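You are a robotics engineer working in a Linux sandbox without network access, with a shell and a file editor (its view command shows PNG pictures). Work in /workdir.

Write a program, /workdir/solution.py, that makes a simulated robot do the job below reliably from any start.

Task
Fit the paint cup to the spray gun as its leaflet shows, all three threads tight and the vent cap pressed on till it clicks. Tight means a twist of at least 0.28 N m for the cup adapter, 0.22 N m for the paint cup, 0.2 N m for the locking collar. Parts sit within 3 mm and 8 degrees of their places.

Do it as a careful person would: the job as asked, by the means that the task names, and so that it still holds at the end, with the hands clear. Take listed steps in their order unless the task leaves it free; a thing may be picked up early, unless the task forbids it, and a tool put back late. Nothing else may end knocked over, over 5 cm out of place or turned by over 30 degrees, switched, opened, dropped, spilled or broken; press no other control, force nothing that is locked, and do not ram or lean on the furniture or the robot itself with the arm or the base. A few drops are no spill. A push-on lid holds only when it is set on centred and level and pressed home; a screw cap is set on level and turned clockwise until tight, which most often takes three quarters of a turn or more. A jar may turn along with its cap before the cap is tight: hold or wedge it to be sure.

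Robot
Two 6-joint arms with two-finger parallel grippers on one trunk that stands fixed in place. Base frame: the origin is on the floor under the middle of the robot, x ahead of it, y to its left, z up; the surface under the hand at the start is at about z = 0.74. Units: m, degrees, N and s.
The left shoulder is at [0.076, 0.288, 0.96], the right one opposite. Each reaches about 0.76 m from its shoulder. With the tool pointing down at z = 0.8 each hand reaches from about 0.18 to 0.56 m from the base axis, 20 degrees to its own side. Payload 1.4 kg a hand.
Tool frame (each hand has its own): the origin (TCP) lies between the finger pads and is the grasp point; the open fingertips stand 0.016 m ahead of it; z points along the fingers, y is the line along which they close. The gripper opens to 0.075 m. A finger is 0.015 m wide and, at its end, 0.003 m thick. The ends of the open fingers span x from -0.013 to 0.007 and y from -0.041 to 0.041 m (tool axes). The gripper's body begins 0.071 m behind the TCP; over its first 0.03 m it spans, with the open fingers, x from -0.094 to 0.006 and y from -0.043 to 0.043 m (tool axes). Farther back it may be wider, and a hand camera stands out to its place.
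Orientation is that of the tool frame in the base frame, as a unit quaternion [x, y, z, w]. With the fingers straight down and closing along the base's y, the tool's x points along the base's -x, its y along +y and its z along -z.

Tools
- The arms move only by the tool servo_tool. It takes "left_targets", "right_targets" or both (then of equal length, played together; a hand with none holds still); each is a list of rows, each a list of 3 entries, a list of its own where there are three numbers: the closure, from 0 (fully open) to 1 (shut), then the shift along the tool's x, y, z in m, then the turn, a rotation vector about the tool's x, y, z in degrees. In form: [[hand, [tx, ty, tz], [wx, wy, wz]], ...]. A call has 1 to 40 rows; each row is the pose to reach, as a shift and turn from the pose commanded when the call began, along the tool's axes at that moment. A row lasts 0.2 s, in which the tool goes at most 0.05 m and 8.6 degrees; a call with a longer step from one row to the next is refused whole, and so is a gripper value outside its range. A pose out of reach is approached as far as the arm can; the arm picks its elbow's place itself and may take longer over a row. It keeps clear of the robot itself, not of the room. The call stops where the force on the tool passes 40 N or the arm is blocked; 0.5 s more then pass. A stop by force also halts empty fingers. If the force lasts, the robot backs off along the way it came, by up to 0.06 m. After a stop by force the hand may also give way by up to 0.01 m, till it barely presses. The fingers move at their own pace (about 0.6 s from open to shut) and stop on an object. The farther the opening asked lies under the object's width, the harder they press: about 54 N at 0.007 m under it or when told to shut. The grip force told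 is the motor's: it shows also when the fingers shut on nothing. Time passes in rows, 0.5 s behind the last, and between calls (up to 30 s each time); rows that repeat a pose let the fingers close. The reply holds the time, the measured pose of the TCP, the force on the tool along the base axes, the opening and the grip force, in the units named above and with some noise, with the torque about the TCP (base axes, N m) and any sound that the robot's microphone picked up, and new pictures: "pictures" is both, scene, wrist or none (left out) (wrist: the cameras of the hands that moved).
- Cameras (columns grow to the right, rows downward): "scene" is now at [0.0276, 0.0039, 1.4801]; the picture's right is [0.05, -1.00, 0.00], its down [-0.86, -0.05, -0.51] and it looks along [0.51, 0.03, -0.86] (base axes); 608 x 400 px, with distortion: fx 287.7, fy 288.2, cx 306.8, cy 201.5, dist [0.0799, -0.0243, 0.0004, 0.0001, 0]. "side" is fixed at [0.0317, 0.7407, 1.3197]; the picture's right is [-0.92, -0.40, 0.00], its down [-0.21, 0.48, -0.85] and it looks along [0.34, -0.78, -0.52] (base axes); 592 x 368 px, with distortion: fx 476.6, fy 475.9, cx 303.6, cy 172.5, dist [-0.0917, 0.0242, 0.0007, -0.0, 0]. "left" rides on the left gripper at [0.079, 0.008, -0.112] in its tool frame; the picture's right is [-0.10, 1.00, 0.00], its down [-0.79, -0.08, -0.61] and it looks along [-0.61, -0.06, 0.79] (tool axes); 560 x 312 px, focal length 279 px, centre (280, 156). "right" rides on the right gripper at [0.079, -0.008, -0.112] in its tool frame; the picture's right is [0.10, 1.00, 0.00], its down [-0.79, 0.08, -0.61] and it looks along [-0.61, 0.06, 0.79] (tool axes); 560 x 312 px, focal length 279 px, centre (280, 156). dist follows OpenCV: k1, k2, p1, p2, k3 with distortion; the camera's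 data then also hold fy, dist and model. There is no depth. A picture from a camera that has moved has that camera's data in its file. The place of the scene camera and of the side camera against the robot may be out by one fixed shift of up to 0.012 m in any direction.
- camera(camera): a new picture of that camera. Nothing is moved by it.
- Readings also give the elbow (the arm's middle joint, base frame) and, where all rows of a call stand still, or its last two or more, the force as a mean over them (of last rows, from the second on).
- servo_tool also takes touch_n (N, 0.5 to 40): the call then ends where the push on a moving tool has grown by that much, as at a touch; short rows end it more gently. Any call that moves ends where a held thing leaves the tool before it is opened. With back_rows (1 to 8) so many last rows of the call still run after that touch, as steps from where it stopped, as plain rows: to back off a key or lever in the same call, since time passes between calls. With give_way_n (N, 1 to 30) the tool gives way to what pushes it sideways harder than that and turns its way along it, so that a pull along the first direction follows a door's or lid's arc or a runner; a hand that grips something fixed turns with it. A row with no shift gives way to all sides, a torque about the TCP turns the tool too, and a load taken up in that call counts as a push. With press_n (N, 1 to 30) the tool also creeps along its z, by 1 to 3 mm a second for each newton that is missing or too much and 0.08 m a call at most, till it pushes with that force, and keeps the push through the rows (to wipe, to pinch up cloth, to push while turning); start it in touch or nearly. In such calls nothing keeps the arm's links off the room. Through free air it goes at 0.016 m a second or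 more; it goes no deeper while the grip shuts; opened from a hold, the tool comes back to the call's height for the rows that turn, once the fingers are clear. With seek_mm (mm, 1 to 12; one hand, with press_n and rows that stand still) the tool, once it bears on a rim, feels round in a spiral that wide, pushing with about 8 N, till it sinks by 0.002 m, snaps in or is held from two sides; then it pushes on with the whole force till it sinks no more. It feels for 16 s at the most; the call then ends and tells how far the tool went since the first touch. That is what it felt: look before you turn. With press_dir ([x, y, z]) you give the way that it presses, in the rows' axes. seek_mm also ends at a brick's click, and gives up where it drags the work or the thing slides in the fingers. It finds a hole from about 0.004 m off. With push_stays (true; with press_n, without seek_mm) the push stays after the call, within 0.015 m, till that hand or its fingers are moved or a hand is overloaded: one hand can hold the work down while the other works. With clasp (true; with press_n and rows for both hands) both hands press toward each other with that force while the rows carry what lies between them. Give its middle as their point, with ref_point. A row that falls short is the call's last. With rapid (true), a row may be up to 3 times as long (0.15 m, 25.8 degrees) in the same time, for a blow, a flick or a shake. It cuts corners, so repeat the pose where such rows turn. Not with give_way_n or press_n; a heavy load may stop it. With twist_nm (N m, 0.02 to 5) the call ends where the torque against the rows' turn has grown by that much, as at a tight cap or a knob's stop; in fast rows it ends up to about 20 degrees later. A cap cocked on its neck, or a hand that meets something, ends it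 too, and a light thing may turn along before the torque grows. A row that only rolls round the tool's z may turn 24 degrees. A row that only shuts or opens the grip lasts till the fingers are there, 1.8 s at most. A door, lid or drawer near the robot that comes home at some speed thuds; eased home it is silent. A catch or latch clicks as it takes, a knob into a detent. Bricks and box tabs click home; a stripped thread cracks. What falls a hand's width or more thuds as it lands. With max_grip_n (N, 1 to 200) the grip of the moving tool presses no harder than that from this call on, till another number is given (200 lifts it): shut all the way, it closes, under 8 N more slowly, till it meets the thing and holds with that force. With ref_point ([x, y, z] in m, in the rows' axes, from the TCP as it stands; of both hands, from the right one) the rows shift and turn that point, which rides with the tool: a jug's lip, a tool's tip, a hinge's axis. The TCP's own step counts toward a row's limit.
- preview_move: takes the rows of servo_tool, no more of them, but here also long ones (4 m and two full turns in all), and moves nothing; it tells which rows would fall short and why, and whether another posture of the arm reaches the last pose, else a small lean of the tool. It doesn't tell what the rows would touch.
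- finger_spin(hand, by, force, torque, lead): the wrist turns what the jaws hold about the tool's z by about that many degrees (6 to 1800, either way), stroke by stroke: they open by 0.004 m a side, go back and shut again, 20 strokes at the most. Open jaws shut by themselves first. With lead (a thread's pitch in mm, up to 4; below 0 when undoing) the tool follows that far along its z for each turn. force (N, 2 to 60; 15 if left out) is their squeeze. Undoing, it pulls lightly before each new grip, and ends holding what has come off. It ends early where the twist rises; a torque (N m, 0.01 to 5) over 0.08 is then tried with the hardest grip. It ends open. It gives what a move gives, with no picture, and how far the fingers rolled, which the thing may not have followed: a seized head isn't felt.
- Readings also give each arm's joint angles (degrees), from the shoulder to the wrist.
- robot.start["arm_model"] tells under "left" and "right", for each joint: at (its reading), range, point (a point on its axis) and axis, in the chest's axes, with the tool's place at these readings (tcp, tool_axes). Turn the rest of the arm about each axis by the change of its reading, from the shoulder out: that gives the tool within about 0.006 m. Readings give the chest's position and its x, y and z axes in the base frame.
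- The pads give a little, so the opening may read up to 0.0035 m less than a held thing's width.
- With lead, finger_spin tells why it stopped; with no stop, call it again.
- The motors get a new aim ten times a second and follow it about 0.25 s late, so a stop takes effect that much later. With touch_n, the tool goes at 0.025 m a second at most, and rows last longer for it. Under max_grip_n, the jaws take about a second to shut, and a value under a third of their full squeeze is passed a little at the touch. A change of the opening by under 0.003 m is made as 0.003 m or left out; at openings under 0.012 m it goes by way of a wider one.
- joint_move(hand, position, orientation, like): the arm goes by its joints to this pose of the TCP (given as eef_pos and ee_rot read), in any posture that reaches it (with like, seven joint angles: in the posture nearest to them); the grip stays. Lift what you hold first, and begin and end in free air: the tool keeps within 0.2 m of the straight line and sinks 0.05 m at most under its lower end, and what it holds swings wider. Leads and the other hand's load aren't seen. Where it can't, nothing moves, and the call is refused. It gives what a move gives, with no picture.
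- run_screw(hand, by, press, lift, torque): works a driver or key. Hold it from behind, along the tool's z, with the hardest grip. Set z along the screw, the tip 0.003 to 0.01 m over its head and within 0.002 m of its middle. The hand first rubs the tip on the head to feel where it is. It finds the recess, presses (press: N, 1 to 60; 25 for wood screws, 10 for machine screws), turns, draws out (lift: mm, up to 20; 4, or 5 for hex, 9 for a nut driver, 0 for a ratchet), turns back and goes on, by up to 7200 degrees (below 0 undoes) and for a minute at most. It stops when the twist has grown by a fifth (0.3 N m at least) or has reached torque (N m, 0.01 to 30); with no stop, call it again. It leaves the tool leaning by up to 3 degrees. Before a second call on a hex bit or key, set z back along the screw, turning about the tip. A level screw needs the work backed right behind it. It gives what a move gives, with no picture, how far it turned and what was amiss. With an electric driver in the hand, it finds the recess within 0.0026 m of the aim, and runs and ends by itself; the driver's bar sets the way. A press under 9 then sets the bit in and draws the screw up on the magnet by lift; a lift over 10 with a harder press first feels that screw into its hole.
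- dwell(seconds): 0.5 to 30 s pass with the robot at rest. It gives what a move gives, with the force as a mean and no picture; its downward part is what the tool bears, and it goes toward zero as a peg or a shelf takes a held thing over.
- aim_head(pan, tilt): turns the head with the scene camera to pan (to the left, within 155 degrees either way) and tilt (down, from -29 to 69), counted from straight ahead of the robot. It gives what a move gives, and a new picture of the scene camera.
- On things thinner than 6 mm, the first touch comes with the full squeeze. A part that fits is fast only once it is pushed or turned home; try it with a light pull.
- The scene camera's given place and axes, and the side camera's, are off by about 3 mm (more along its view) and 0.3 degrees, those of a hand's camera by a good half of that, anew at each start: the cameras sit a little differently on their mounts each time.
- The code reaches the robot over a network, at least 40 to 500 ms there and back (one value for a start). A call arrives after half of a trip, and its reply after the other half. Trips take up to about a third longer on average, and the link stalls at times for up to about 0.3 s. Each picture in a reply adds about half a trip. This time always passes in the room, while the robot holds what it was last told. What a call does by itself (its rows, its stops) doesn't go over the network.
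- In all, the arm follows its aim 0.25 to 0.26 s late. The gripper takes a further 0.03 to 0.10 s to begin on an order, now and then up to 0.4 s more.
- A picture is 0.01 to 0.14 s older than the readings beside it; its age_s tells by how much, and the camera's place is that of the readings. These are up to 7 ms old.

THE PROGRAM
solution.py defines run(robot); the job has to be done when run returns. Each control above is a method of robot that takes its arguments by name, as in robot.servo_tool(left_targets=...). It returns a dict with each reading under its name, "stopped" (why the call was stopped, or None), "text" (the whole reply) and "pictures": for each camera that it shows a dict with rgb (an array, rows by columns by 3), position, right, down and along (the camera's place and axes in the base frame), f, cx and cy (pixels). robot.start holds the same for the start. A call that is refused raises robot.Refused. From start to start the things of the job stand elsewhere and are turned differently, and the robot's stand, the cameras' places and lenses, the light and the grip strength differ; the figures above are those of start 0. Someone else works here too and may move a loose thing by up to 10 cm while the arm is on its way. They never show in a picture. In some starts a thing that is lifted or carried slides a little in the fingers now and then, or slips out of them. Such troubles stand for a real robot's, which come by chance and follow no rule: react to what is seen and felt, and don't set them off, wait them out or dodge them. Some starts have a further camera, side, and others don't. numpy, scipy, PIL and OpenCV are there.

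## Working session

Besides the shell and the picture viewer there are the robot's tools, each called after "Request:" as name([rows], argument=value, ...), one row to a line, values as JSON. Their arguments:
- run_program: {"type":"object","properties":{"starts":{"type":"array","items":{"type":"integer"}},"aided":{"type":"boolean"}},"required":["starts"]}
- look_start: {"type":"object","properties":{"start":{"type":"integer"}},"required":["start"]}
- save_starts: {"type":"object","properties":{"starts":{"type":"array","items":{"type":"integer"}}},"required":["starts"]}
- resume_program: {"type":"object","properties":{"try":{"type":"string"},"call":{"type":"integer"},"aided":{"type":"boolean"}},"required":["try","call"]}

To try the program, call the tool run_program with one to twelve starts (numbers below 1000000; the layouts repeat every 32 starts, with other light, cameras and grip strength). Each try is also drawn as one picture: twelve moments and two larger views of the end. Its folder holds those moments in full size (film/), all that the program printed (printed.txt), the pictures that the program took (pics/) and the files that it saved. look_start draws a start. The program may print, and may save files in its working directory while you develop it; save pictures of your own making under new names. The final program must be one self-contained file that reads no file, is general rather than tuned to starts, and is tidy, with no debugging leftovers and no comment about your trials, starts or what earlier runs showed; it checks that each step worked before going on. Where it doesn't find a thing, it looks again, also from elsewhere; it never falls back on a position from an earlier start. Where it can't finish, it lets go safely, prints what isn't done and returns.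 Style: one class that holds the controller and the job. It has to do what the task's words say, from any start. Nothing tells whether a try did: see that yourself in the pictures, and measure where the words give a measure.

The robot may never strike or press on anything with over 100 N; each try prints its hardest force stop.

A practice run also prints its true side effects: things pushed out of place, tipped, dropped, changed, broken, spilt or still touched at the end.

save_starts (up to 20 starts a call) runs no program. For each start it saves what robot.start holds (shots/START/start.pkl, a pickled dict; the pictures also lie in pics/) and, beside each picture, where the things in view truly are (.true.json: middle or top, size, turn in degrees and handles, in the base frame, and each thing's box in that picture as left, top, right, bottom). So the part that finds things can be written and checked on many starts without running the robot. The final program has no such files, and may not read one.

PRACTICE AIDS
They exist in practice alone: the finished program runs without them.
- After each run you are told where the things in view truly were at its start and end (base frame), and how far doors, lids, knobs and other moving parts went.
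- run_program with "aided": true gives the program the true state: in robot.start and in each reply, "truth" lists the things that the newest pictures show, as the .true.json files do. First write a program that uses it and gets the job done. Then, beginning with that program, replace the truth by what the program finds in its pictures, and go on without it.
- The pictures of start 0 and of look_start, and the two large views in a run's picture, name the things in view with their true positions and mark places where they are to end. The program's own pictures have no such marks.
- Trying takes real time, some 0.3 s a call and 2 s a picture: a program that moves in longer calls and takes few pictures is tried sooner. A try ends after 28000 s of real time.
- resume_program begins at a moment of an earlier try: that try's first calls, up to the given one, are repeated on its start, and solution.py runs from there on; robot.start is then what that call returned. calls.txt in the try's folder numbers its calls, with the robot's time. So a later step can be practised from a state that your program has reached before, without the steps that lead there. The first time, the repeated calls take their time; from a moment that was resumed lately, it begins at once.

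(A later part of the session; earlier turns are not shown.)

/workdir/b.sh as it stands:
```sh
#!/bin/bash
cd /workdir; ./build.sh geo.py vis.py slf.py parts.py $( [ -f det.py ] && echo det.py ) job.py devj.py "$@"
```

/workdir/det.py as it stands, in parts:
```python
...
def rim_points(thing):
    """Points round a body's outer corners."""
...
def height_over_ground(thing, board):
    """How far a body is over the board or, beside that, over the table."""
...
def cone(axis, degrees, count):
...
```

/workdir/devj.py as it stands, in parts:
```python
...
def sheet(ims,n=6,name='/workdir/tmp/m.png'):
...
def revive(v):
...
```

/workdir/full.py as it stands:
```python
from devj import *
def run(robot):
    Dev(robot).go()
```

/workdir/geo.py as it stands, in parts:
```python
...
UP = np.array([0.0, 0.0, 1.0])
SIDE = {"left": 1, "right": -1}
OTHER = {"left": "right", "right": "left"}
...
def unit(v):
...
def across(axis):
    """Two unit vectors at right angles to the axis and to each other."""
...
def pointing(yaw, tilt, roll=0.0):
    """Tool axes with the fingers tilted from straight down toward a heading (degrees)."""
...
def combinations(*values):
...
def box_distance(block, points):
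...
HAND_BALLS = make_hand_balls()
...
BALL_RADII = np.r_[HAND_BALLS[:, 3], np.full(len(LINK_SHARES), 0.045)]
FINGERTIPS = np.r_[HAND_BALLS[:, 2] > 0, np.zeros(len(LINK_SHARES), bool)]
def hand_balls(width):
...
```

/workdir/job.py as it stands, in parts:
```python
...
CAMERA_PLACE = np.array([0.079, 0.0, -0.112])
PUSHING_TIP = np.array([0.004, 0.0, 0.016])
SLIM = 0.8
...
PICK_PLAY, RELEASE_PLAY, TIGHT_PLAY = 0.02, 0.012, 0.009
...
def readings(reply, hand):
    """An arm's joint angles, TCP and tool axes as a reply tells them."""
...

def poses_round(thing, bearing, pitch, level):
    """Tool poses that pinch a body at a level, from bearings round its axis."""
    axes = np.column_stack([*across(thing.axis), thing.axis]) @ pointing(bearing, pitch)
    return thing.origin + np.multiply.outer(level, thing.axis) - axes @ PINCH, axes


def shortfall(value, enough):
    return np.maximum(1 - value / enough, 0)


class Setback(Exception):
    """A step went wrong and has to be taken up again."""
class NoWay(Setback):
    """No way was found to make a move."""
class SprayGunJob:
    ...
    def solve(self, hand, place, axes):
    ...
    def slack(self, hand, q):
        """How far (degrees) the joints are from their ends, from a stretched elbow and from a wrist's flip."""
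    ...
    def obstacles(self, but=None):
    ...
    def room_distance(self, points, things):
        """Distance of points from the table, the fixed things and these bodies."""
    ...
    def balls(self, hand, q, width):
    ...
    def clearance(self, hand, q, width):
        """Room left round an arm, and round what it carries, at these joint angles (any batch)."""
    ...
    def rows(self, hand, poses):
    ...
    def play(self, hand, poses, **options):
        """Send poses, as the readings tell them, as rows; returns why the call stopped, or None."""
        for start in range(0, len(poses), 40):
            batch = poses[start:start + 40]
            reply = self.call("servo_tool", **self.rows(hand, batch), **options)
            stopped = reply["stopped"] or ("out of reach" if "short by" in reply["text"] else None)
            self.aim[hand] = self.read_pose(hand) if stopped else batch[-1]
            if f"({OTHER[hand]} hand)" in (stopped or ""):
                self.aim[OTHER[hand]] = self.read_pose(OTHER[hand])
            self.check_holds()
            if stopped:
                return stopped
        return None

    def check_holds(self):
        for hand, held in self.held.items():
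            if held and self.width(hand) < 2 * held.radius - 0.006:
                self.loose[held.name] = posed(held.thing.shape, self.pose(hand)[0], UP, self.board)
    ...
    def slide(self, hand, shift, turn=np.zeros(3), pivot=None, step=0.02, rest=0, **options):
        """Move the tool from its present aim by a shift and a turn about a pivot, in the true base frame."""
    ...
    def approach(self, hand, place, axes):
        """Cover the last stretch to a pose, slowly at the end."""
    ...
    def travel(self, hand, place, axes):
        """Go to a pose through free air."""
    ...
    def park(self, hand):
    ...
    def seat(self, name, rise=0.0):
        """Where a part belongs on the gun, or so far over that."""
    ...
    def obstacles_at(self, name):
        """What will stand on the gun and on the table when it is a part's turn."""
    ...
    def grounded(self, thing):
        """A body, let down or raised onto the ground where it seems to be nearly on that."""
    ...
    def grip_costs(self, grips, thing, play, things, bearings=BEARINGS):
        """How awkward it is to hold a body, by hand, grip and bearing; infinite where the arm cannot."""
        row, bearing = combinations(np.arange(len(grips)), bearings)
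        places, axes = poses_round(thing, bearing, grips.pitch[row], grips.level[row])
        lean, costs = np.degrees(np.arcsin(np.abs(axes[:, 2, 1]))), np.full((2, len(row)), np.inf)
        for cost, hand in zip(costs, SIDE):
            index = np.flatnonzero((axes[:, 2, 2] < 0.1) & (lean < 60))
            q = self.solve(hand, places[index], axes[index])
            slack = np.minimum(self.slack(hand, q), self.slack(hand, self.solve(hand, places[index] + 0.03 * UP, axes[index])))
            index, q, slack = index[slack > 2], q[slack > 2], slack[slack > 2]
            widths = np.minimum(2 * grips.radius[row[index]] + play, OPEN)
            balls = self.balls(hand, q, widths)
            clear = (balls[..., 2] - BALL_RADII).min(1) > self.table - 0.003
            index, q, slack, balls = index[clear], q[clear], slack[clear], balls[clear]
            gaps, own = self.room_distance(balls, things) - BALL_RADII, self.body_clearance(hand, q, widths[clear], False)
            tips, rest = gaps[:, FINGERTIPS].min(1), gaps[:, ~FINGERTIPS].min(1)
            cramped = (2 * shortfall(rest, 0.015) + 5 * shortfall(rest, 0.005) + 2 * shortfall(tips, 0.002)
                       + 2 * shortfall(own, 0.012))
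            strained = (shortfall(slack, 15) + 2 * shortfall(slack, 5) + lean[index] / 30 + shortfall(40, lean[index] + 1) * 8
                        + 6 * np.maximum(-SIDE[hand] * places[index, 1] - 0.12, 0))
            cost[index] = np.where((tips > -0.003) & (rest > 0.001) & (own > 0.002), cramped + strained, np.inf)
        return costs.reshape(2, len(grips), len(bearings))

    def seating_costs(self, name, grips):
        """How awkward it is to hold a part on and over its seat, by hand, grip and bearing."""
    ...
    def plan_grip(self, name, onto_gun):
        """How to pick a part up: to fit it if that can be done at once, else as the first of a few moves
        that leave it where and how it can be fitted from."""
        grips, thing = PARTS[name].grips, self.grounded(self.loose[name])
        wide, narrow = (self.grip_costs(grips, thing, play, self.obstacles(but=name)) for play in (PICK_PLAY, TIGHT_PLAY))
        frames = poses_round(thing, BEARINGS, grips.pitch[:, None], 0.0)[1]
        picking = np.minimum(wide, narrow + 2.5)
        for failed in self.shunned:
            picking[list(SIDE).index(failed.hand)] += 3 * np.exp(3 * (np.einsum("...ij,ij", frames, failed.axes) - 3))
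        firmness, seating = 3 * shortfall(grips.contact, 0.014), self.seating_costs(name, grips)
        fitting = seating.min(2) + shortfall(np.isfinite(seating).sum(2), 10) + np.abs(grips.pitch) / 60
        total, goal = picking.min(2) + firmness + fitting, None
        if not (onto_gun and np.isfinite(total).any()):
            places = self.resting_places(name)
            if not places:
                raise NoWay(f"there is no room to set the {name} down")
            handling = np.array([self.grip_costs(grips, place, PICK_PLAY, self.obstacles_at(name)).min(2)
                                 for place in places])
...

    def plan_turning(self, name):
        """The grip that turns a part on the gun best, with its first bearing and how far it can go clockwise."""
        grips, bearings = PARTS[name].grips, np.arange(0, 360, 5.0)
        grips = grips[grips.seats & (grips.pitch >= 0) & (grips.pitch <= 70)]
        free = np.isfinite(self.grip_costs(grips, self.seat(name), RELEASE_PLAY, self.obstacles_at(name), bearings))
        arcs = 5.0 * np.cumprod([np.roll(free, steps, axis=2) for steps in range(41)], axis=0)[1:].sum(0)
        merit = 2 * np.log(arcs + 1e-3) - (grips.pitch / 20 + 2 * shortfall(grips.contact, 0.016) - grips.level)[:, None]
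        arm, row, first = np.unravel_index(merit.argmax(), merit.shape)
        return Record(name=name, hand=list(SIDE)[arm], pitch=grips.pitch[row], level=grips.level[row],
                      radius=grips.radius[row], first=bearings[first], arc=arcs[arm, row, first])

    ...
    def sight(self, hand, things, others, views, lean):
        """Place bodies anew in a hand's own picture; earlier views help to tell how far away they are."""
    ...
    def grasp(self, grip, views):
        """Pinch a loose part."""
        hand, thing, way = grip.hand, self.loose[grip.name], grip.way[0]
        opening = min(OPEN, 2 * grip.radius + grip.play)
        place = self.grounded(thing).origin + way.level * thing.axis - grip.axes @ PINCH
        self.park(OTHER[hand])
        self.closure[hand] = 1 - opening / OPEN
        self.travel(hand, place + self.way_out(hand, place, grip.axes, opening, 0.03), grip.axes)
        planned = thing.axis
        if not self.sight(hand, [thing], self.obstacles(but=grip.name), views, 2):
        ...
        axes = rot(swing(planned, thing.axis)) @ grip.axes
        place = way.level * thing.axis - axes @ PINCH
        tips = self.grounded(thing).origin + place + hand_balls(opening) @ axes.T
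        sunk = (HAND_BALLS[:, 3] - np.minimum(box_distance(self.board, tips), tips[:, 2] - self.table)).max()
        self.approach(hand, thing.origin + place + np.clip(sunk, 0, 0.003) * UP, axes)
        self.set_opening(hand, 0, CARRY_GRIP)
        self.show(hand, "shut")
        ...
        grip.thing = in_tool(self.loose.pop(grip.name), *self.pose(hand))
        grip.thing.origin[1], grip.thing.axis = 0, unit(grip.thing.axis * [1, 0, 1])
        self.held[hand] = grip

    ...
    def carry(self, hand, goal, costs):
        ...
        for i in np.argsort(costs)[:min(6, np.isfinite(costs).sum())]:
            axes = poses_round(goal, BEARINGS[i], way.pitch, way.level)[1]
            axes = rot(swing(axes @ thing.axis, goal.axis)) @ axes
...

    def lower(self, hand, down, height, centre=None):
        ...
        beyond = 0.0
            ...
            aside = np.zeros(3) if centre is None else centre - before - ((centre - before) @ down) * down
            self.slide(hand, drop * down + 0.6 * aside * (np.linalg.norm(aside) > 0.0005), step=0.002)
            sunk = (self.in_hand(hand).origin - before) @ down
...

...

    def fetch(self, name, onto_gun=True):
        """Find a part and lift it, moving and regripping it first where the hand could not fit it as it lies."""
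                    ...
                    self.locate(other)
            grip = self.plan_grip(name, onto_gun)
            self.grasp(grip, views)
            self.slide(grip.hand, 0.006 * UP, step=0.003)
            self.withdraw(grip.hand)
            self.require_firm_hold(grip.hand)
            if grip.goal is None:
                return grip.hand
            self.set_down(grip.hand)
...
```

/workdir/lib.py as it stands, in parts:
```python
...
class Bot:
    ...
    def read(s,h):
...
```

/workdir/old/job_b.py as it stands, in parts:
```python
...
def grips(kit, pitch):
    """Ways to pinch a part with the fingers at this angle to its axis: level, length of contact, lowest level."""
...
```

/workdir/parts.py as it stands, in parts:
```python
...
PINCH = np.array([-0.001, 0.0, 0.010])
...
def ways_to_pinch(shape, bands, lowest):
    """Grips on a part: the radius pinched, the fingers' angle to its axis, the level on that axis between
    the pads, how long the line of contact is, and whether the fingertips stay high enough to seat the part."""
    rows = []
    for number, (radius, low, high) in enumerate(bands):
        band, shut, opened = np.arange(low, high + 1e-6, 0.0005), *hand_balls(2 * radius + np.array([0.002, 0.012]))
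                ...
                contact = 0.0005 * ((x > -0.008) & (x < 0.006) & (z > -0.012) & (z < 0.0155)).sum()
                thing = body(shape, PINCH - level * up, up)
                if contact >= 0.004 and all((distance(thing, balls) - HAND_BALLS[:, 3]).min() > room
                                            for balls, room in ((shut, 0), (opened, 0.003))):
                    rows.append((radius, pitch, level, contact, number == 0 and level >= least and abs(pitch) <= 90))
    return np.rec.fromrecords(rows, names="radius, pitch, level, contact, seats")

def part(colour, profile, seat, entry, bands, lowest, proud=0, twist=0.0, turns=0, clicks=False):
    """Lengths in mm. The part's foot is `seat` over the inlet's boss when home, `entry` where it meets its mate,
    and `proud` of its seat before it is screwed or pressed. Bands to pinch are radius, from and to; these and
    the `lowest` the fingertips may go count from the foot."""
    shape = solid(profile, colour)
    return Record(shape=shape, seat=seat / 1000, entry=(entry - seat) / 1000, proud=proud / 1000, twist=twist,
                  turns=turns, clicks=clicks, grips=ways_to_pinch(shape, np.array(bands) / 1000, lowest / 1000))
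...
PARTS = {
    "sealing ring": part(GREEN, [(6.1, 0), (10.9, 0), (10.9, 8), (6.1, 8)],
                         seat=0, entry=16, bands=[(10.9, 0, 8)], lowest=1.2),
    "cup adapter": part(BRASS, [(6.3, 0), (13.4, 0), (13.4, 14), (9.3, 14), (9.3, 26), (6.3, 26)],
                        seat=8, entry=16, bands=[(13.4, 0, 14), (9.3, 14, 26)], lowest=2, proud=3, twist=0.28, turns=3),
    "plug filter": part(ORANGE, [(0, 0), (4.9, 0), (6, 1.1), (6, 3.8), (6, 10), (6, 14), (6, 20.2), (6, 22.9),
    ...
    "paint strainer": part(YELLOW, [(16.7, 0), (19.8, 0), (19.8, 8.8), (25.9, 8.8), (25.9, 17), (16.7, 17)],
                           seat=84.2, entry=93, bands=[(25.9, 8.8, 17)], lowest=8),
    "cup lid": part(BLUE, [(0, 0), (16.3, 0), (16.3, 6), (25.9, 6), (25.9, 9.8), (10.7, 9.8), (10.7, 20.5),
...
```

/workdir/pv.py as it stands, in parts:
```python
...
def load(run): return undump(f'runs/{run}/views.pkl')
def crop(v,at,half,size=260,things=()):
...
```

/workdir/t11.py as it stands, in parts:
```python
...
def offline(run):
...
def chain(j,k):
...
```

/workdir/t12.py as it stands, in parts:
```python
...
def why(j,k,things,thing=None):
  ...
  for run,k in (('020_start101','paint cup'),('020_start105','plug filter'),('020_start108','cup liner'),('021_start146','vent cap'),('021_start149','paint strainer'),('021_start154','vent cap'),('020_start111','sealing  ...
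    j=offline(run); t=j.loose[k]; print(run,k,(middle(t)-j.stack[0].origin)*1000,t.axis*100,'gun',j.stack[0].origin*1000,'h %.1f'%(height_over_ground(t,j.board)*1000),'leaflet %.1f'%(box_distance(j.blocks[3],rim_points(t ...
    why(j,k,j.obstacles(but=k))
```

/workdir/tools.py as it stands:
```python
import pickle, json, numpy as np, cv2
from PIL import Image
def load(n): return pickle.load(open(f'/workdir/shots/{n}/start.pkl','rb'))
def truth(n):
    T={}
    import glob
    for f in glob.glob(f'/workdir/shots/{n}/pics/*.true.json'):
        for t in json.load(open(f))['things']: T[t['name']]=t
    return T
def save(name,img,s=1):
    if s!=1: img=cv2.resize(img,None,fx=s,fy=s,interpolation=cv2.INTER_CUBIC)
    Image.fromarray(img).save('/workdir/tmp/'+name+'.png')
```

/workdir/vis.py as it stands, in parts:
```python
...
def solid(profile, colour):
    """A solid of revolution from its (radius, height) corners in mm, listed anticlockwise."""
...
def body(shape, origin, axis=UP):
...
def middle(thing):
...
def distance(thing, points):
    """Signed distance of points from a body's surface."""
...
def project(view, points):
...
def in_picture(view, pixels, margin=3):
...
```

```bash
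cd /workdir; sed -i "s/re.search('short by \[\\\\d.\]+',r\['text'\])\[0\]/r['text'][r['text'].index('other arm')-30:][:70]/" q3.py; python q3.py 022 2>&1 | cut -c1-200 | head -40; python - <<'EOF'
from devj import *
np.set_printoptions(precision=3)
print(len(HAND_BALLS)); print(HAND_BALLS[[-81,-33,-29,-13]])
C=pickle.load(open('runs/022_start1/calls.pkl','rb'))
r=C[282][2]
for h in SIDE:
    q,p,a=readings(r,h); print(h,p,a.T,r[h+'_grip_width'],np.degrees(q))
EOF
```

```text
022_start1 282 left 63 (np.int64(-33), np.int64(-81)) row 4: the arm would meet the other arm; short by 0.003 m and 0.0 degr
022_start1 283 left 63 (np.int64(-33), np.int64(-81)) row 4: the arm would meet the other arm; short by 0.003 m and 0.0 degr
022_start1 284 left 63 (np.int64(-33), np.int64(-81)) row 5: the arm would meet the other arm; short by 0.003 m and 0.0 degr
runs/022_start1/calls.pkl least ok [(43, -33, -29), (45, -13, -29), (46, -33, -29), (50, 4, -29), (51, 4, -29), (52, 4, -29), (53, 5, -29), (54, 5, -29)]
022_start17 76 right 71 (np.int64(-29), np.int64(0)) arm was blocked (arm near the other arm); the commanded pose is now th
022_start17 1052 right 67 (np.int64(-117), np.int64(-9)) row 5: the arm would meet the other arm; short by 0.024 m and 2.0 degr
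runs/022_start17/calls.pkl least ok [(48, -41, 1), (49, -41, 1), (49, -4, -29), (50, -41, 1), (50, 3, -29), (51, -41, 1), (51, -41, 2), (51, 3, -29)]
runs/022_start2/calls.pkl least ok [(38, 2, -29), (39, 2, -29), (43, 2, -29), (44, 2, -29), (48, 0, -29), (49, 0, -29), (51, 0, -29), (52, -117, -9)]
runs/022_start31/calls.pkl least ok [(49, -33, -29), (57, 3, -29), (58, -117, -9), (58, -41, -117), (58, 3, -29), (59, -117, -9), (60, 3, -29), (62, -41, -29)]
runs/022_start4/calls.pkl least ok [(51, 1, -29), (53, 1, -29), (55, 1, -29), (56, -13, -117), (56, 1, -29), (57, -41, -117), (58, -41, -117), (58, -13, -117)]
runs/022_start7/calls.pkl least ok [(45, -13, -117), (46, -13, -117), (48, 3, -29), (49, 3, -29), (50, -13, -109), (50, 3, -29), (51, 3, -29), (52, 3, -29)]
117
[[-0.019 -0.003 -0.005  0.003 -0.5  ]
 [-0.088 -0.049 -0.074  0.015  0.   ]
 [-0.088  0.049 -0.074  0.015  0.   ]
 [-0.004 -0.049 -0.074  0.015  0.   ]]
left [0.348 0.108 0.933] [[-0.609  0.792  0.035]
 [ 0.793  0.609  0.03 ]
 [ 0.002  0.046 -0.999]] 0.0114 [ 36.7  27.7  81.2  72.5  92.2 -15.7]
right [ 0.4   -0.05   0.973] [[ 0.217 -0.625 -0.75 ]
 [-0.948 -0.317 -0.01 ]
 [-0.231  0.713 -0.662]] 0.0745 [ 23.3  27.3  77.5  69.1  41.7 -82.7]
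```

```bash
cd /workdir; python - <<'EOF'
s=open('job.py').read()
a='''            if stopped:
                return stopped
        return None

    def check_holds'''
b='''            if stopped:
                if self.held[hand] and not self.held[OTHER[hand]] and "other arm" in reply["text"]:
                    self.park(OTHER[hand])
                return stopped
        return None

    def check_holds'''
assert a in s; open('job.py','w').write(s.replace(a,b))
EOF
./b.sh full.py; cat d7.py; ls shots/21/ shots/21/pics; python - <<'EOF'
from tools import *
for t in truth(21): print(t) if not isinstance(truth(21),dict) else print(t,truth(21)[t])
EOF
```

```text
from det import *
from d0 import *
from d2 import room
from tools import truth
import glob
RUNS=sorted(r[5:] for r in glob.glob('runs/020_*')+glob.glob('runs/021_*'))
def sphere(step,low=0,high=180):
    return [a for t in np.arange(low,high+1,step) for a in cone(UP,t,max(1,int(round(360*np.sin(np.radians(t))/step))))]
def scene(run):
    vs,sc,e,T=survey(run); T={**truth(int(run.split('start')[1])%32),**T}
    inlet,blocks,ref=undump(f'runs/{run}/ref.pkl')
    for v in vs: v.blocks=blocks
    return vs,inlet,blocks,ref,T,e
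if __name__=='__main__':
  for run in RUNS[int(sys.argv[1])::2]:
    vs,sc,e,T=survey(run); T={**truth(int(run.split('start')[1])%32),**T}
    pts=undump(f'runs/{run}/points.pkl') if os.path.exists(f'runs/{run}/points.pkl') else calibrate(vs)[1]
    inlet,sup,heading,blocks=room(vs,pts); g=np.array(T['spray gun']['centre']); off=inlet.origin-g-[0,0.017,0.046]
    for v in vs: v.blocks=blocks
    ref={}; out=[]
    for k,kit in PARTS.items():
        sh=kit.shape; c=np.array(T[k]['centre'])+off; near=best_views(body(sh,c-sh.middle*UP),vs,6); t=T[k]['tilt']
        cands=[]
        for a in cone(UP,t,1 if t in(0,180) else int(10+50*np.sin(np.radians(t)))):
            b=body(sh,c-sh.middle*a,a); b.score=search([b],near,0.006) if near else 0; cands.append(b)
        b=max(cands,key=lambda b:b.score)
        if near: fit([group([b],0.003,4)],near); b.score=rating(b,near,[])
        ref[k]=b; out.append(f"{k.split()[-1][:4]} {t} n{len(near)} {b.score:.2f} h{height_over_ground(b,blocks[0])*1000:.1f}")
    dump((inlet,blocks,ref),f'runs/{run}/ref.pkl'); print(run[9:],len(pts),off*1000,'%.2f'%sup,'|'.join(out),flush=True)
shots/21/:
pics
start.pkl

shots/21/pics:
000_left.json
000_left.png
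000_left.true.json
000_right.json
000_right.png
000_right.true.json
000_scene.json
000_scene.png
000_scene.true.json
000_side.json
000_side.png
000_side.true.json
sealing ring {'name': 'sealing ring', 'centre': [0.429, -0.062, 0.753], 'size': [0.022, 0.021, 0.008], 'yaw': -111.0, 'tilt': 0, 'foot_top_z': [0.749, 0.757], 'box': [75, 122, 92, 136]}
plug filter {'name': 'plug filter', 'centre': [0.509, 0.335, 0.761], 'size': [0.012, 0.012, 0.024], 'yaw': 51.0, 'tilt': 0, 'foot_top_z': [0.749, 0.773], 'box': [320, 143, 328, 157]}
cup liner {'name': 'cup liner', 'centre': [0.433, 0.241, 0.771], 'size': [0.052, 0.051, 0.045], 'yaw': 129.0, 'tilt': 0, 'foot_top_z': [0.749, 0.794], 'box': [241, 99, 277, 141]}
paint strainer {'name': 'paint strainer', 'centre': [0.614, -0.04, 0.757], 'size': [0.052, 0.051, 0.017], 'yaw': -151.0, 'tilt': 0, 'foot_top_z': [0.749, 0.766]}
cup lid {'name': 'cup lid', 'centre': [0.499, -0.288, 0.763], 'size': [0.052, 0.052, 0.029], 'yaw': -70.0, 'tilt': 0, 'foot_top_z': [0.749, 0.778], 'box': [0, 166, 10, 183]}
cup adapter {'name': 'cup adapter', 'centre': [0.448, -0.015, 0.762], 'size': [0.027, 0.027, 0.026], 'yaw': 78.0, 'tilt': 0, 'foot_top_z': [0.749, 0.775], 'box': [102, 128, 124, 148]}
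paint cup {'name': 'paint cup', 'centre': [0.567, -0.154, 0.78], 'size': [0.052, 0.052, 0.062], 'yaw': -30.0, 'tilt': 0, 'foot_top_z': [0.749, 0.811], 'box': [44, 186, 88, 223]}
locking collar {'name': 'locking collar', 'centre': [0.603, -0.313, 0.767], 'size': [0.058, 0.057, 0.037], 'yaw': -163.0, 'tilt': 0, 'foot_top_z': [0.749, 0.786], 'box': [0, 198, 37, 230]}
vent cap {'name': 'vent cap', 'centre': [0.518, -0.362, 0.75], 'size': [0.02, 0.02, 0.014], 'yaw': 0.0, 'tilt': 90, 'foot_top_z': [0.736, 0.764]}
spray gun {'name': 'spray gun', 'centre': [0.547, -0.014, 0.817], 'size': [0.127, 0.031, 0.124], 'yaw': -90.0, 'tilt': 0, 'foot_top_z': [0.755, 0.879], 'box': [76, 186, 138, 227]}
```

```bash
cd /workdir; cat > t13.py <<'EOF'
from t12 import *
j=offline('021_start149'); k='paint strainer'; t=j.loose[k]
print((middle(t)-j.stack[0].origin)*1000,'gun',j.stack[0].origin*1000,'leaflet %.1f'%(box_distance(j.blocks[1],rim_points(t)).min()*1000), j.blocks[1])
print({h:np.degrees(e[:6]) for h,e in j.errors.items()})
print(PARTS[k].grips.pitch.min(),PARTS[k].grips.pitch.max())
for things in (j.obstacles_at(k),j.stack): why(j,k,things)
# general poses: any tool orientation, pinch on the flange with the closing line through the axis
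yaw,tilt,roll=combinations(np.arange(-30,120,4),np.arange(20,90,2),np.arange(-180,180,4)); axes=pointing(yaw,tilt,roll)
lean=np.degrees(np.arcsin(np.abs(axes[:,2,1])))
for lmax in (3,10,20):
  for lev in (0.013,0.016,0.019):
    i=np.flatnonzero(lean<lmax); places=t.origin+lev*UP-axes[i]@PINCH
    for hand in SIDE:
        q=j.solve(hand,places,axes[i]); sl=j.slack(hand,q); m=np.flatnonzero(sl>0)
        if not len(m): continue
        gaps=j.room_distance(j.balls(hand,q[m],0.061),j.obstacles_at(k))-BALL_RADII; g=gaps.min(1); b=g.argmax()
        print(lmax,lev,hand,len(m),'%.1f'%(g[b]*1000),yaw[i][m][b],tilt[i][m][b],roll[i][m][b],'slack %.0f'%sl[m][b],np.degrees(q[m][b]),'ball',gaps[b].argmin()-len(HAND_BALLS),(j.balls(hand,q[m][b],0.061)[gaps[b].argmin()]-j.stack[0].origin)*1000)
EOF
python t13.py
```

```text
[  64.9  -43.3 -105.5] gun [546.3   3.3 856.6] leaflet 77.6 namespace(centre=array([0.8, 0. , 0.8]), half=array([0. , 0.2, 0.2]), axes=array([[ 0.9,  0. ,  0.5],
       [-0. ,  1. , -0. ],
       [-0.5,  0. ,  0.9]]))
{'left': array([-0.5,  0. , -0.8,  2.4, -1.6, -2.1]), 'right': array([-0.3, -0.1,  0. , -2.7,  0.5,  1.4])}
-180 175
    left 0.02 2250 ok 0 best tips 10.9 rest -17.0 pitch 50 contact 7.0 lean 0 slack 25 z [ 76.3   6.7 -64.3] ball 105 [  4.9 -73.2 -39. ]
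    left 0.008 2250 ok 0 best tips 10.9 rest -17.0 pitch 50 contact 7.0 lean 0 slack 25 z [ 76.3   6.7 -64.3] ball 105 [  4.9 -73.2 -39. ]
    right 0.02 2882 ok 0 best tips -4.4 rest -6.8 pitch -40 contact 8.5 lean 0 slack 2 z [ 11.2  63.3 -76.6] ball 74 [ 14.6 -67.5 -68.4]
    right 0.008 2882 ok 0 best tips 6.4 rest -1.6 pitch -45 contact 4.0 lean 0 slack 1 z [ 12.3  69.6 -70.7] ball 76 [   7.1 -130.1 -103.6]
    left 0.02 2250 ok 0 best tips 0.2 rest -15.7 pitch 40 contact 8.5 lean 0 slack 9 z [ 64.   -5.6 -76.6] ball 105 [ 11.3 -63.2 -39.6]
    left 0.008 2250 ok 0 best tips 0.2 rest -15.7 pitch 40 contact 8.5 lean 0 slack 9 z [ 64.   -5.6 -76.6] ball 105 [ 11.3 -63.2 -39.6]
    right 0.02 2882 ok 0 best tips -4.4 rest -6.8 pitch -40 contact 8.5 lean 0 slack 2 z [ 11.2  63.3 -76.6] ball 74 [ 14.6 -67.5 -68.4]
    right 0.008 2882 ok 0 best tips 6.4 rest -1.6 pitch -45 contact 4.0 lean 0 slack 1 z [ 12.3  69.6 -70.7] ball 76 [   7.1 -130.1 -103.6]
3 0.013 left 450 -17.5 2 44 -4 slack 16 [ 36.9  75.2  40.3  27.5 115.8  34.1] ball -11 [  8.8 -45.1 -38.5]
3 0.013 right 1216 -4.6 82 42 -180 slack 2 [ 11.4  87.5  26.4  49.5  50.9 115.3] ball -41 [   9.5 -132.4 -106.6]
3 0.016 left 449 -17.1 6 48 0 slack 19 [ 38.3  74.3  43.3  23.9 121.3  33.2] ball -3 [  8.5 -49.3  10.9]
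3 0.016 right 1214 -2.6 82 42 -180 slack 3 [ 11.4  87.   26.7  49.7  50.9 115.3] ball -13 [  8.3 -94.4 -37.6]
3 0.019 left 448 -17.3 -2 50 0 slack 33 [ 37.5  68.3  56.8  10.8 116.4  24.6] ball -12 [  1.7 -65.6 -38.7]
3 0.019 right 1211 -1.9 82 44 -180 slack 4 [ 11.   85.5  30.3  46.7  48.9 115.6] ball -41 [   9.5 -132.1 -103.9]
10 0.013 left 1927 -17.5 -2 42 12 slack 7 [ 37.   79.4  31.1  33.1 112.6  15.5] ball 0 [-39.6 -36.   87.9]
10 0.013 right 4936 -0.0 18 30 20 slack 9 [23.7 77.1 33.  40.1 92.8 24.9] ball -111 [  63.5  -73.9 -112.5]
10 0.016 left 1927 -17.1 6 48 0 slack 19 [ 38.3  74.3  43.3  23.9 121.3  33.2] ball -3 [  8.5 -49.3  10.9]
10 0.016 right 4931 0.2 18 30 20 slack 9 [23.7 76.9 32.7 40.5 92.8 24.9] ball -9 [ 27.2  -8.3 -15.5]
10 0.019 left 1924 -17.3 -2 50 0 slack 33 [ 37.5  68.3  56.8  10.8 116.4  24.6] ball -12 [  1.7 -65.6 -38.7]
10 0.019 right 4925 0.2 18 30 20 slack 8 [23.7 76.7 32.4 41.  92.8 24.9] ball -9 [ 27.2  -8.3 -12.5]
20 0.013 left 4309 -17.2 -2 42 16 slack 5 [ 37.3  80.4  29.1  34.2 112.8  11.8] ball -12 [  5.  -65.6 -41.2]
20 0.013 right 11352 -0.0 18 30 20 slack 9 [23.7 77.1 33.  40.1 92.8 24.9] ball -111 [  63.5  -73.9 -112.5]
20 0.016 left 4309 -16.4 -10 40 32 slack 7 [ 37.2  79.1  31.3  32.9 107.1 -10.5] ball -12 [ -0.  -54.6 -40.4]
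20 0.016 right 11341 1.0 26 30 28 slack 9 [22.4 77.  32.8 40.3 88.2 24.9] ball -111 [  63.7  -73.1 -111.4]
20 0.019 left 4308 -17.3 -2 50 0 slack 33 [ 37.5  68.3  56.8  10.8 116.4  24.6] ball -12 [  1.7 -65.6 -38.7]
20 0.019 right 11318 2.9 30 30 32 slack 7 [21.7 77.6 31.  41.7 85.9 24.8] ball -9 [ 29.9 -17.4  -8. ]
```

View /workdir/shots/21/pics/000_scene.png

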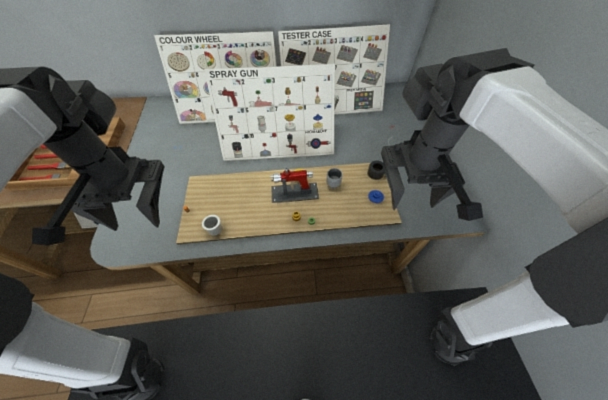

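```bash
cd /workdir; python - <<'EOF'
from pv import *
ims=[]
for run in ('022_start7','022_start17','022_start2'):
    vs=load(run); k=0
    for v in vs:
        if v.name=='paint strainer' and 'paint strainer' in v.loose and k<4:
            t=v.loose['paint strainer']; v=revive(v); v.blocks=[]
            if in_picture(v,project(v,middle(t)),20) and np.linalg.norm(v.eye-middle(t))<0.26: ims.append(crop(v,middle(t),0.035,260)); k+=1
sheet(ims,4)
EOF
```

```text
(no output)
```

View /workdir/tmp/m.png

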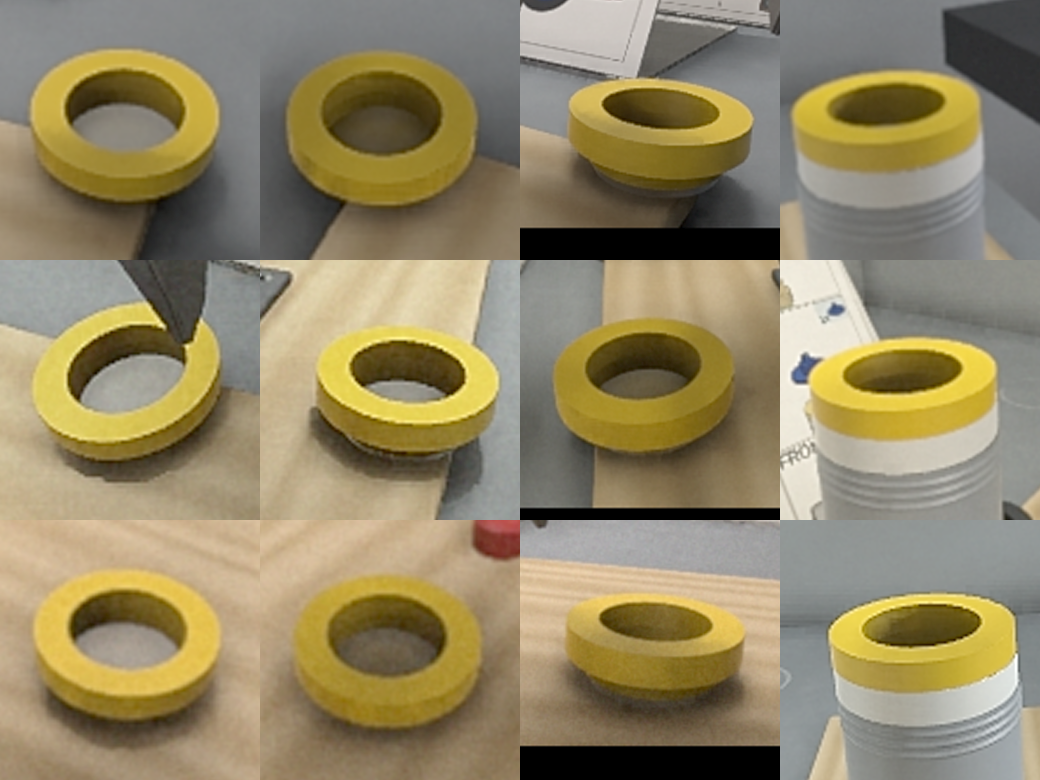

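```bash
cd /workdir; cp parts.py old/parts_d.py; python - <<'EOF'
def edit(f,pairs):
    s=open(f).read()
    for a,b in pairs:
        assert s.count(a)==1,(s.count(a),a); s=s.replace(a,b)
    open(f,'w').write(s)
edit('parts.py',[
('''    the pads, how long the line of contact is, and whether the fingertips stay high enough to seat the part."""''',
 '''    the pads and how far it lies aside of them, how long the line of contact is, and whether the fingertips
    stay high enough to seat the part."""'''),
('for number, (radius, low, high) in enumerate(bands):','for number, (radius, low, high, aside) in enumerate(bands):'),
('thing = body(shape, PINCH - level * up, up)','thing = body(shape, PINCH + [0, aside, 0] - level * up, up)'),
('rows.append((radius, pitch, level, contact, number == 0 and level >= least and abs(pitch) <= 90))',
 'seats = number == 0 and level >= least and abs(pitch) <= 90\n                    rows.append((radius, pitch, level, aside, contact, seats))'),
('names="radius, pitch, level, contact, seats"','names="radius, pitch, level, aside, contact, seats"'),
('''Bands to pinch are radius, from and to; these and
    the `lowest` the fingertips may go count from the foot."""
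    shape = solid(profile, colour)
''','''Bands to pinch are radius, from and to, and for a wall
    its distance from the axis; they and the `lowest` the fingertips may go count from the foot."""
    shape, bands = solid(profile, colour), [(*band, 0)[:4] for band in bands]
'''),
('bands=[(25.9, 8.8, 17)], lowest=8)','lowest=8,\n                           bands=[(25.9, 8.8, 17), (6, 8.8, 17, 20), (6, 8.8, 17, -20)])'),
])
edit('job.py',[
('''def poses_round(thing, bearing, pitch, level):''','''def poses_round(thing, bearing, pitch, level, aside=0.0):'''),
('''    return thing.origin + np.multiply.outer(level, thing.axis) - axes @ PINCH, axes
''','''    return pinch_place(thing, axes, level, aside), axes
'''),
('''def poses_round(''','''def pinch_place(thing, axes, level, aside):
    return thing.origin + np.multiply.outer(level, thing.axis) - axes @ PINCH - np.expand_dims(aside, -1) * axes[..., 1]


def poses_round('''),
('poses_round(thing, bearing, grips.pitch[row], grips.level[row])','poses_round(thing, bearing, grips.pitch[row], grips.level[row], grips.aside[row])'),
('place = self.grounded(thing).origin + way.level * thing.axis - grip.axes @ PINCH','place = pinch_place(self.grounded(thing), grip.axes, way.level, way.aside)'),
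('''        place = way.level * thing.axis - axes @ PINCH
        tips = self.grounded(thing).origin + place + hand_balls(opening) @ axes.T
''','''        tips = pinch_place(self.grounded(thing), axes, way.level, way.aside) + hand_balls(opening) @ axes.T
'''),
('self.approach(hand, thing.origin + place + np.clip(sunk, 0, 0.003) * UP, axes)','self.approach(hand, pinch_place(thing, axes, way.level, way.aside) + np.clip(sunk, 0, 0.003) * UP, axes)'),
('grip.thing.origin[1], grip.thing.axis = 0, unit','grip.thing.origin[1], grip.thing.axis = way.aside + 0.0005 * np.sign(way.aside), unit'),
('firmness, seating = 3 * shortfall(grips.contact, 0.014), self.seating_costs(name, grips)','firmness, seating = 3 * shortfall(grips.contact, 0.014) + 3 * (grips.aside != 0), self.seating_costs(name, grips)'),
])
s=open('job.py').read().replace('way.aside + 0.0005 * np.sign(way.aside)','way.aside'); open('job.py','w').write(s)
EOF
python - <<'EOF'
from devj import *
g=PARTS['paint strainer'].grips; w=g[g.aside>0]; print(len(g),len(w)); print([(int(a.pitch),round(a.level*1000,1),round(a.contact*1000,1)) for a in w if a.contact>0.006])
EOF
sed -i 's/j.blocks\[3\]/j.blocks[1]/' t12.py; export OMP_NUM_THREADS=1; python t11.py 0 21 12 18 15 & python t11.py 1 21 12 18 15; wait
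```

```text
1032 21
[(0, np.float64(16.0), np.float64(6.5)), (10, np.float64(13.1), np.float64(8.5)), (10, np.float64(15.1), np.float64(7.5)), (20, np.float64(7.8), np.float64(8.5)), (20, np.float64(9.9), np.float64(8.5)), (20, np.float64(11.9), np.float64(8.5)), (20, np.float64(14.0), np.float64(8.5)), (20, np.float64(16.0), np.float64(7.0)), (30, np.float64(12.6), np.float64(8.5)), (30, np.float64(14.6), np.float64(8.5)), (30, np.float64(16.7), np.float64(6.5)), (40, np.float64(17.1), np.float64(7.0)), (50, np.float64(19.3), np.float64(6.5))]
111 15 [] rin r45c1/4|ada l15c0/1 [l15/150]|fil l20c0/2|cup l20c0/0 [l20/120]|lin l30c0/2|str r50c0/2|lid l50c0/2|col r55c0/1 [l30/125]|cap l50c1/3 26s
108 12 ['liner:inf/1.3'] rin l35c0/3|ada l55c0/2 [l30/115]|fil l30c0/2|cup l35c0/1 [l30/95]|lin NOWAY|str r50c0/2|lid r50c0/2|col l45c0/1 [l35/95]|cap r50c0/2 48s
149 21 ['strainer:inf/inf'] rin l35c0/3|ada l45c0/1 [l40/110]|fil l50c0/2|cup r50c0/1 [l40/95]|lin l50c0/2|str NOWAY|lid r50c0/2|col r50c0/1 [l45/95]|cap r85c1/4 41s
146 18 ['cap:3.4/1.2'] rin l35c0/3|ada l25c0/1 [l25/120]|fil l25c0/2|cup l30c0/1 [l35/125]|lin l50c0/2|str r50c0/2|lid r45c1/3|col r40c0/1 [l35/110]|cap r-35c3/8 30s
```

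```bash
cd /workdir; cat > t13.py <<'EOF'
from t12 import *
j=offline('021_start149'); k='paint strainer'; t=j.grounded(j.loose[k]); grips=PARTS[k].grips; grips=grips[grips.aside!=0]
row,bearing=combinations(np.arange(len(grips)),np.arange(0,360,5.))
places,axes=poses_round(t,bearing,grips.pitch[row],grips.level[row],grips.aside[row])
for hand in SIDE:
  for things in (j.obstacles_at(k),j.obstacles(but=k)):
    q=j.solve(hand,places,axes); sl=j.slack(hand,q); i=np.flatnonzero(sl>0)
    balls=j.balls(hand,q[i],0.021); gaps=j.room_distance(balls,things)-BALL_RADII; m=gaps.min(1)
    for b in np.argsort(-m)[:5]:
        w=gaps[b].argmin(); print(hand,'%.1f'%(m[b]*1000),grips[row[i[b]]],bearing[i[b]],'slack %.0f'%sl[i[b]],axes[i[b]][:,2]*100,'ball',w-len(HAND_BALLS),(balls[b,w]-j.stack[0].origin)*1000)
EOF
python t13.py
```

```text
left -10.7 (0.006, 50, 0.01926903675995208, -0.02, 0.006500000000000001, False) 290.0 slack 9 [ 26.2 -72.  -64.3] ball -13 [ 16.3   5.4 -38.4]
left -10.7 (0.006, 50, 0.02131903675995208, -0.02, 0.0045000000000000005, False) 290.0 slack 9 [ 26.2 -72.  -64.3] ball -13 [ 16.3   5.4 -36.4]
left -10.7 (0.006, 60, 0.02116217782649107, -0.02, 0.004, False) 280.0 slack 6 [ 15.  -85.3 -50. ] ball -4 [  58.2  110.2 -100.7]
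left -12.5 (0.006, 60, 0.02116217782649107, -0.02, 0.004, False) 285.0 slack 21 [ 22.4 -83.7 -50. ] ball -13 [ 18.5  18.  -48.2]
left -14.7 (0.006, 50, 0.02131903675995208, -0.02, 0.0045000000000000005, False) 295.0 slack 20 [ 32.4 -69.4 -64.3] ball -13 [ 12.3   1.  -36.4]
left -10.7 (0.006, 50, 0.01926903675995208, -0.02, 0.006500000000000001, False) 290.0 slack 9 [ 26.2 -72.  -64.3] ball -13 [ 16.3   5.4 -38.4]
left -10.7 (0.006, 50, 0.02131903675995208, -0.02, 0.0045000000000000005, False) 290.0 slack 9 [ 26.2 -72.  -64.3] ball -13 [ 16.3   5.4 -36.4]
left -10.7 (0.006, 60, 0.02116217782649107, -0.02, 0.004, False) 280.0 slack 6 [ 15.  -85.3 -50. ] ball -4 [  58.2  110.2 -100.7]
left -12.5 (0.006, 60, 0.02116217782649107, -0.02, 0.004, False) 285.0 slack 21 [ 22.4 -83.7 -50. ] ball -13 [ 18.5  18.  -48.2]
left -14.7 (0.006, 50, 0.02131903675995208, -0.02, 0.0045000000000000005, False) 295.0 slack 20 [ 32.4 -69.4 -64.3] ball -13 [ 12.3   1.  -36.4]
right -1.5 (0.006, 30, 0.012596152422706633, 0.02, 0.0085, False) 0.0 slack 5 [ 50.    0.  -86.6] ball -9 [ 25.5 -14.3 -27.2]
right -1.5 (0.006, 30, 0.016696152422706632, 0.02, 0.006500000000000001, False) 0.0 slack 5 [ 50.    0.  -86.6] ball -9 [ 25.5 -14.3 -23.1]
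right -1.5 (0.006, 30, 0.018746152422706632, 0.02, 0.0045000000000000005, False) 0.0 slack 5 [ 50.    0.  -86.6] ball -9 [ 25.5 -14.3 -21. ]
right -1.5 (0.006, 30, 0.014646152422706633, 0.02, 0.0085, False) 0.0 slack 5 [ 50.    0.  -86.6] ball -9 [ 25.5 -14.3 -25.1]
right -3.9 (0.006, 30, 0.016696152422706632, 0.02, 0.006500000000000001, False) 5.0 slack 7 [ 49.8   4.4 -86.6] ball -9 [ 23.1 -17.9 -23.1]
right -1.5 (0.006, 30, 0.012596152422706633, 0.02, 0.0085, False) 0.0 slack 5 [ 50.    0.  -86.6] ball -9 [ 25.5 -14.3 -27.2]
right -1.5 (0.006, 30, 0.016696152422706632, 0.02, 0.006500000000000001, False) 0.0 slack 5 [ 50.    0.  -86.6] ball -9 [ 25.5 -14.3 -23.1]
right -1.5 (0.006, 30, 0.018746152422706632, 0.02, 0.0045000000000000005, False) 0.0 slack 5 [ 50.    0.  -86.6] ball -9 [ 25.5 -14.3 -21. ]
right -1.5 (0.006, 30, 0.014646152422706633, 0.02, 0.0085, False) 0.0 slack 5 [ 50.    0.  -86.6] ball -9 [ 25.5 -14.3 -25.1]
right -3.9 (0.006, 30, 0.016696152422706632, 0.02, 0.006500000000000001, False) 5.0 slack 7 [ 49.8   4.4 -86.6] ball -9 [ 23.1 -17.9 -23.1]
```

```bash
cd /workdir; cat > t13.py <<'EOF'
from t12 import *
j=offline('021_start149'); k='paint strainer'; t=j.grounded(j.loose[k])
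yaw,tilt,roll=combinations(np.arange(-30,120,5),np.arange(15,80,2.5),np.arange(-180,180,5)); axes=pointing(yaw,tilt,roll)
lean=np.degrees(np.arcsin(np.abs(axes[:,2,1]))); hand='right'
def best(tag,i,places,w):
    q=j.solve(hand,places,axes[i]); sl=j.slack(hand,q); m=np.flatnonzero(sl>2)
    if not len(m): return
    balls=j.balls(hand,q[m],w); gaps=j.room_distance(balls,j.obstacles_at(k))-BALL_RADII+0.02*FINGERTIPS; g=gaps.min(1); b=g.argmax()
    print(tag,len(m),'%.1f'%(g[b]*1000),yaw[i][m][b],tilt[i][m][b],roll[i][m][b],'lean %.0f pitch %.0f slack %.0f'%(lean[i][m][b],np.degrees(np.arcsin(-axes[i][m][b][2,0])),sl[m][b]),'ball',gaps[b].argmin()-len(HAND_BALLS),(balls[b,gaps[b].argmin()]-j.stack[0].origin)*1000)
for lmax in (2,6,11,16):
    i=np.flatnonzero(lean<lmax)
    for aside in (0,0.02,-0.02): best(f'{lmax} {aside}',i,t.origin+0.017*UP-axes[i]@PINCH-aside*unit(axes[i][:,:,1]*[1,1,0]),0.021 if aside else 0.061)
i=np.flatnonzero(lean<50); best('drag',i,t.origin+0.009*UP-axes[i]@[0,0,0.016],0.0)
EOF
python t13.py
```

```text
2 0 407 -11.8 5 32.5 0 lean 0 pitch 33 slack 10 ball -1 [  6.8 -48.4  74.5]
2 0.02 412 -1.4 85 42.5 -180 lean 0 pitch -43 slack 7 ball -41 [  14.2 -135.1 -103.4]
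2 -0.02 414 -13.2 85 57.5 0 lean 0 pitch 58 slack 15 ball -19 [ -7.9 -83.8 -13.9]
6 0 1295 -2.0 10 30.0 10 lean 5 pitch 29 slack 3 ball -9 [ 25.   -1.9 -18.5]
6 0.02 1320 1.0 85 40.0 175 lean 3 pitch -40 slack 9 ball -13 [ -8.6 -98.  -37.3]
6 -0.02 1320 -7.1 90 55.0 -5 lean 4 pitch 55 slack 4 ball -19 [ -7.8 -89.9 -15.6]
11 0 2365 -1.0 20 30.0 20 lean 10 pitch 28 slack 8 ball -9 [ 26.   -9.6 -14.5]
11 0.02 2417 3.1 20 27.5 20 lean 9 pitch 26 slack 2 ball -9 [ 30.1 -28.3 -13.5]
11 -0.02 2408 -2.8 70 40.0 165 lean 10 pitch -38 slack 5 ball -13 [ 18.4 -92.3 -42.7]
16 0 3657 2.2 25 30.0 30 lean 14 pitch 26 slack 10 ball -12 [ 28.9 -85.2 -29.1]
16 0.02 3796 6.5 30 27.5 35 lean 15 pitch 22 slack 4 ball -11 [ 33.4 -83.1 -21.4]
16 -0.02 3807 -0.2 70 40.0 160 lean 13 pitch -37 slack 7 ball -13 [ 19.  -94.3 -45.2]
drag 15628 17.4 65 42.5 80 lean 42 pitch 7 slack 5 ball -75 [ 54.7 -57.2 -92. ]
```

```bash
cd /workdir; cp old/parts_d.py parts.py; cat > ed.py <<'EOF'
def edit(f,*pairs):
    s=open(f).read()
    for a,b in pairs:
        assert s.count(a)==1,(s.count(a),a); s=s.replace(a,b)
    open(f,'w').write(s)
def between(f,a,b,new):
    s=open(f).read(); i=s.index(a); j=s.index(b,i); open(f,'w').write(s[:i]+new+s[j:])
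EOF
python - <<'EOF'
from ed import *
between('job.py','def pinch_place(','def shortfall(','''def poses_round(thing, bearing, pitch, level):
    """Tool poses that pinch a body at a level, from bearings round its axis."""
    axes = np.column_stack([*across(thing.axis), thing.axis]) @ pointing(bearing, pitch)
    return pinch_place(thing, axes, level), axes


def pinch_place(thing, axes, level):
    return thing.origin + np.multiply.outer(level, thing.axis) - axes @ PINCH


''')
s=open('job.py').read().replace(', grips.aside[row])',')').replace(', way.level, way.aside)',', way.level)').replace('grip.thing.axis = way.aside, unit','grip.thing.axis = 0, unit').replace(' + 3 * (grips.aside != 0)','')
assert 'aside)' not in s.replace('norm(aside)',''); open('job.py','w').write(s)
edit('job.py',
('''            grip = self.plan_grip(name, onto_gun)
            self.grasp(grip, views)
''','''            try:
                grip = self.plan_grip(name, onto_gun)
            except NoWay:
                self.drag_out(name, views)
                continue
            self.grasp(grip, views)
'''),
('''    def fetch(self''','''    def drag_out(self, name, views):
        """Hook the shut fingers into an open part that no grip gets at, and drag it to where one does."""
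        thing, others, plan = self.loose[name], self.obstacles(but=name), self.plan_drag(name)
        self.park(OTHER[plan.hand])
        self.closure[plan.hand] = 1.0
        self.travel(plan.hand, plan.place + 0.025 * UP, plan.axes)
        before = thing.origin
        if not self.sight(plan.hand, [thing], others, views, 2):
            raise Setback(f"the {name} is no longer where it was")
        self.approach(plan.hand, plan.place + thing.origin - before, plan.axes)
        self.slide(plan.hand, plan.shift, step=0.006)
        thing.origin = thing.origin + plan.shift - 0.008 * unit(plan.shift)
        self.slide(plan.hand, -0.006 * unit(plan.shift))
        self.slide(plan.hand, 0.03 * UP, step=0.008)

    def fetch(self'''),
('''    def plan_turning(self''','''    def plan_drag(self, name):
        """The hand, the pose that hooks into a part's mouth, and a clear way along the ground to an easy grip."""
        thing, others, plans = self.grounded(self.loose[name]), self.obstacles(but=name), []
        frames = pointing(*combinations(np.arange(-120, 121, 10), np.arange(0, 51, 5), np.arange(-120, 121, 10)))
        places = middle(thing) + (thing.shape.middle - 0.002) * UP - frames @ HOOK
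        fits = distance(thing, places[:, None] + hand_balls(0.0) @ np.swapaxes(frames, 1, 2)) - HAND_BALLS[:, 3]
        frames, places = frames[fits.min(1) > 0.002], places[fits.min(1) > 0.002]
        for shift in 0.09 * np.array(cone(UP, 90, 16) if len(places) and abs(thing.axis[2]) > 0.9 else []):
            way = np.linspace(0, 1, 5)[:, None, None] * shift
            room = self.room_distance(rim_points(thing) + way + 0.008 * UP, others).min(1)
            end = body(thing.shape, thing.origin + shift, thing.axis)
            if room.min() < min(room[0], 0.005) - 0.001 or abs(height_over_ground(end, self.board)) > 0.003:
                continue
            cost = self.grip_costs(PARTS[name].grips, end, PICK_PLAY, others).min()
            for hand in SIDE:
                q = self.solve(hand, places + np.r_[way, [[0.025 * UP]]], np.broadcast_to(frames, (6, *frames.shape)))
                for i in np.flatnonzero(self.slack(hand, q).min(0) > 4):
                    gap = (self.room_distance(self.balls(hand, q[:, i], 0.0), others) - BALL_RADII)[:, ~FINGERTIPS].min()
                    if gap > 0.004 and np.isfinite(cost):
                        plans.append(Record(hand=hand, place=places[i], axes=frames[i], shift=shift, cost=cost - 300 * gap))
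        if not plans:
            raise NoWay(f"neither hand can get at the {name}")
        return min(plans, key=lambda plan: plan.cost)

    def plan_turning(self'''),
('PUSHING_TIP = np.array([0.004, 0.0, 0.016])','PUSHING_TIP, HOOK = np.array([0.004, 0.0, 0.016]), np.array([-0.003, 0.0, 0.009])'),
)
EOF
cat > t13.py <<'EOF'
from t12 import *
j=offline('021_start149'); k='paint strainer'
for n in list(PARTS)[:5]: del j.loose[n]; j.stack.append(j.seat(n))
t0=time.time(); p=j.plan_drag(k); print(p.hand,p.shift*1000,p.cost,(p.place-j.loose[k].origin)*1000,p.axes.T*100,time.time()-t0)
b=p.place+hand_balls(0.)@p.axes.T; print('lowest tip',((b[:,2]-HAND_BALLS[:,3]).min()-j.grounded(j.loose[k]).origin[2])*1000)
q=j.solve(p.hand,p.place+0.025*UP,p.axes); print(np.degrees(q),j.clearance(p.hand,q,0.)*1000)
j.loose[k].origin+=p.shift*0.91; print(chain(j,k))
EOF
python t13.py
```

```text
right [  0. -90.   0.] -3.984406230308677 [-5.7 -4.3 21.2] [[-94.5  24.3 -22. ]
 [  6.4  79.4  60.4]
 [ 32.1  55.7 -76.6]] 2.1309969425201416
lowest tip 6.821953841537387
[15.4 77.3 33.3 38.6 63.2 32.9] 13.28135410102902
str r50c1/3
```

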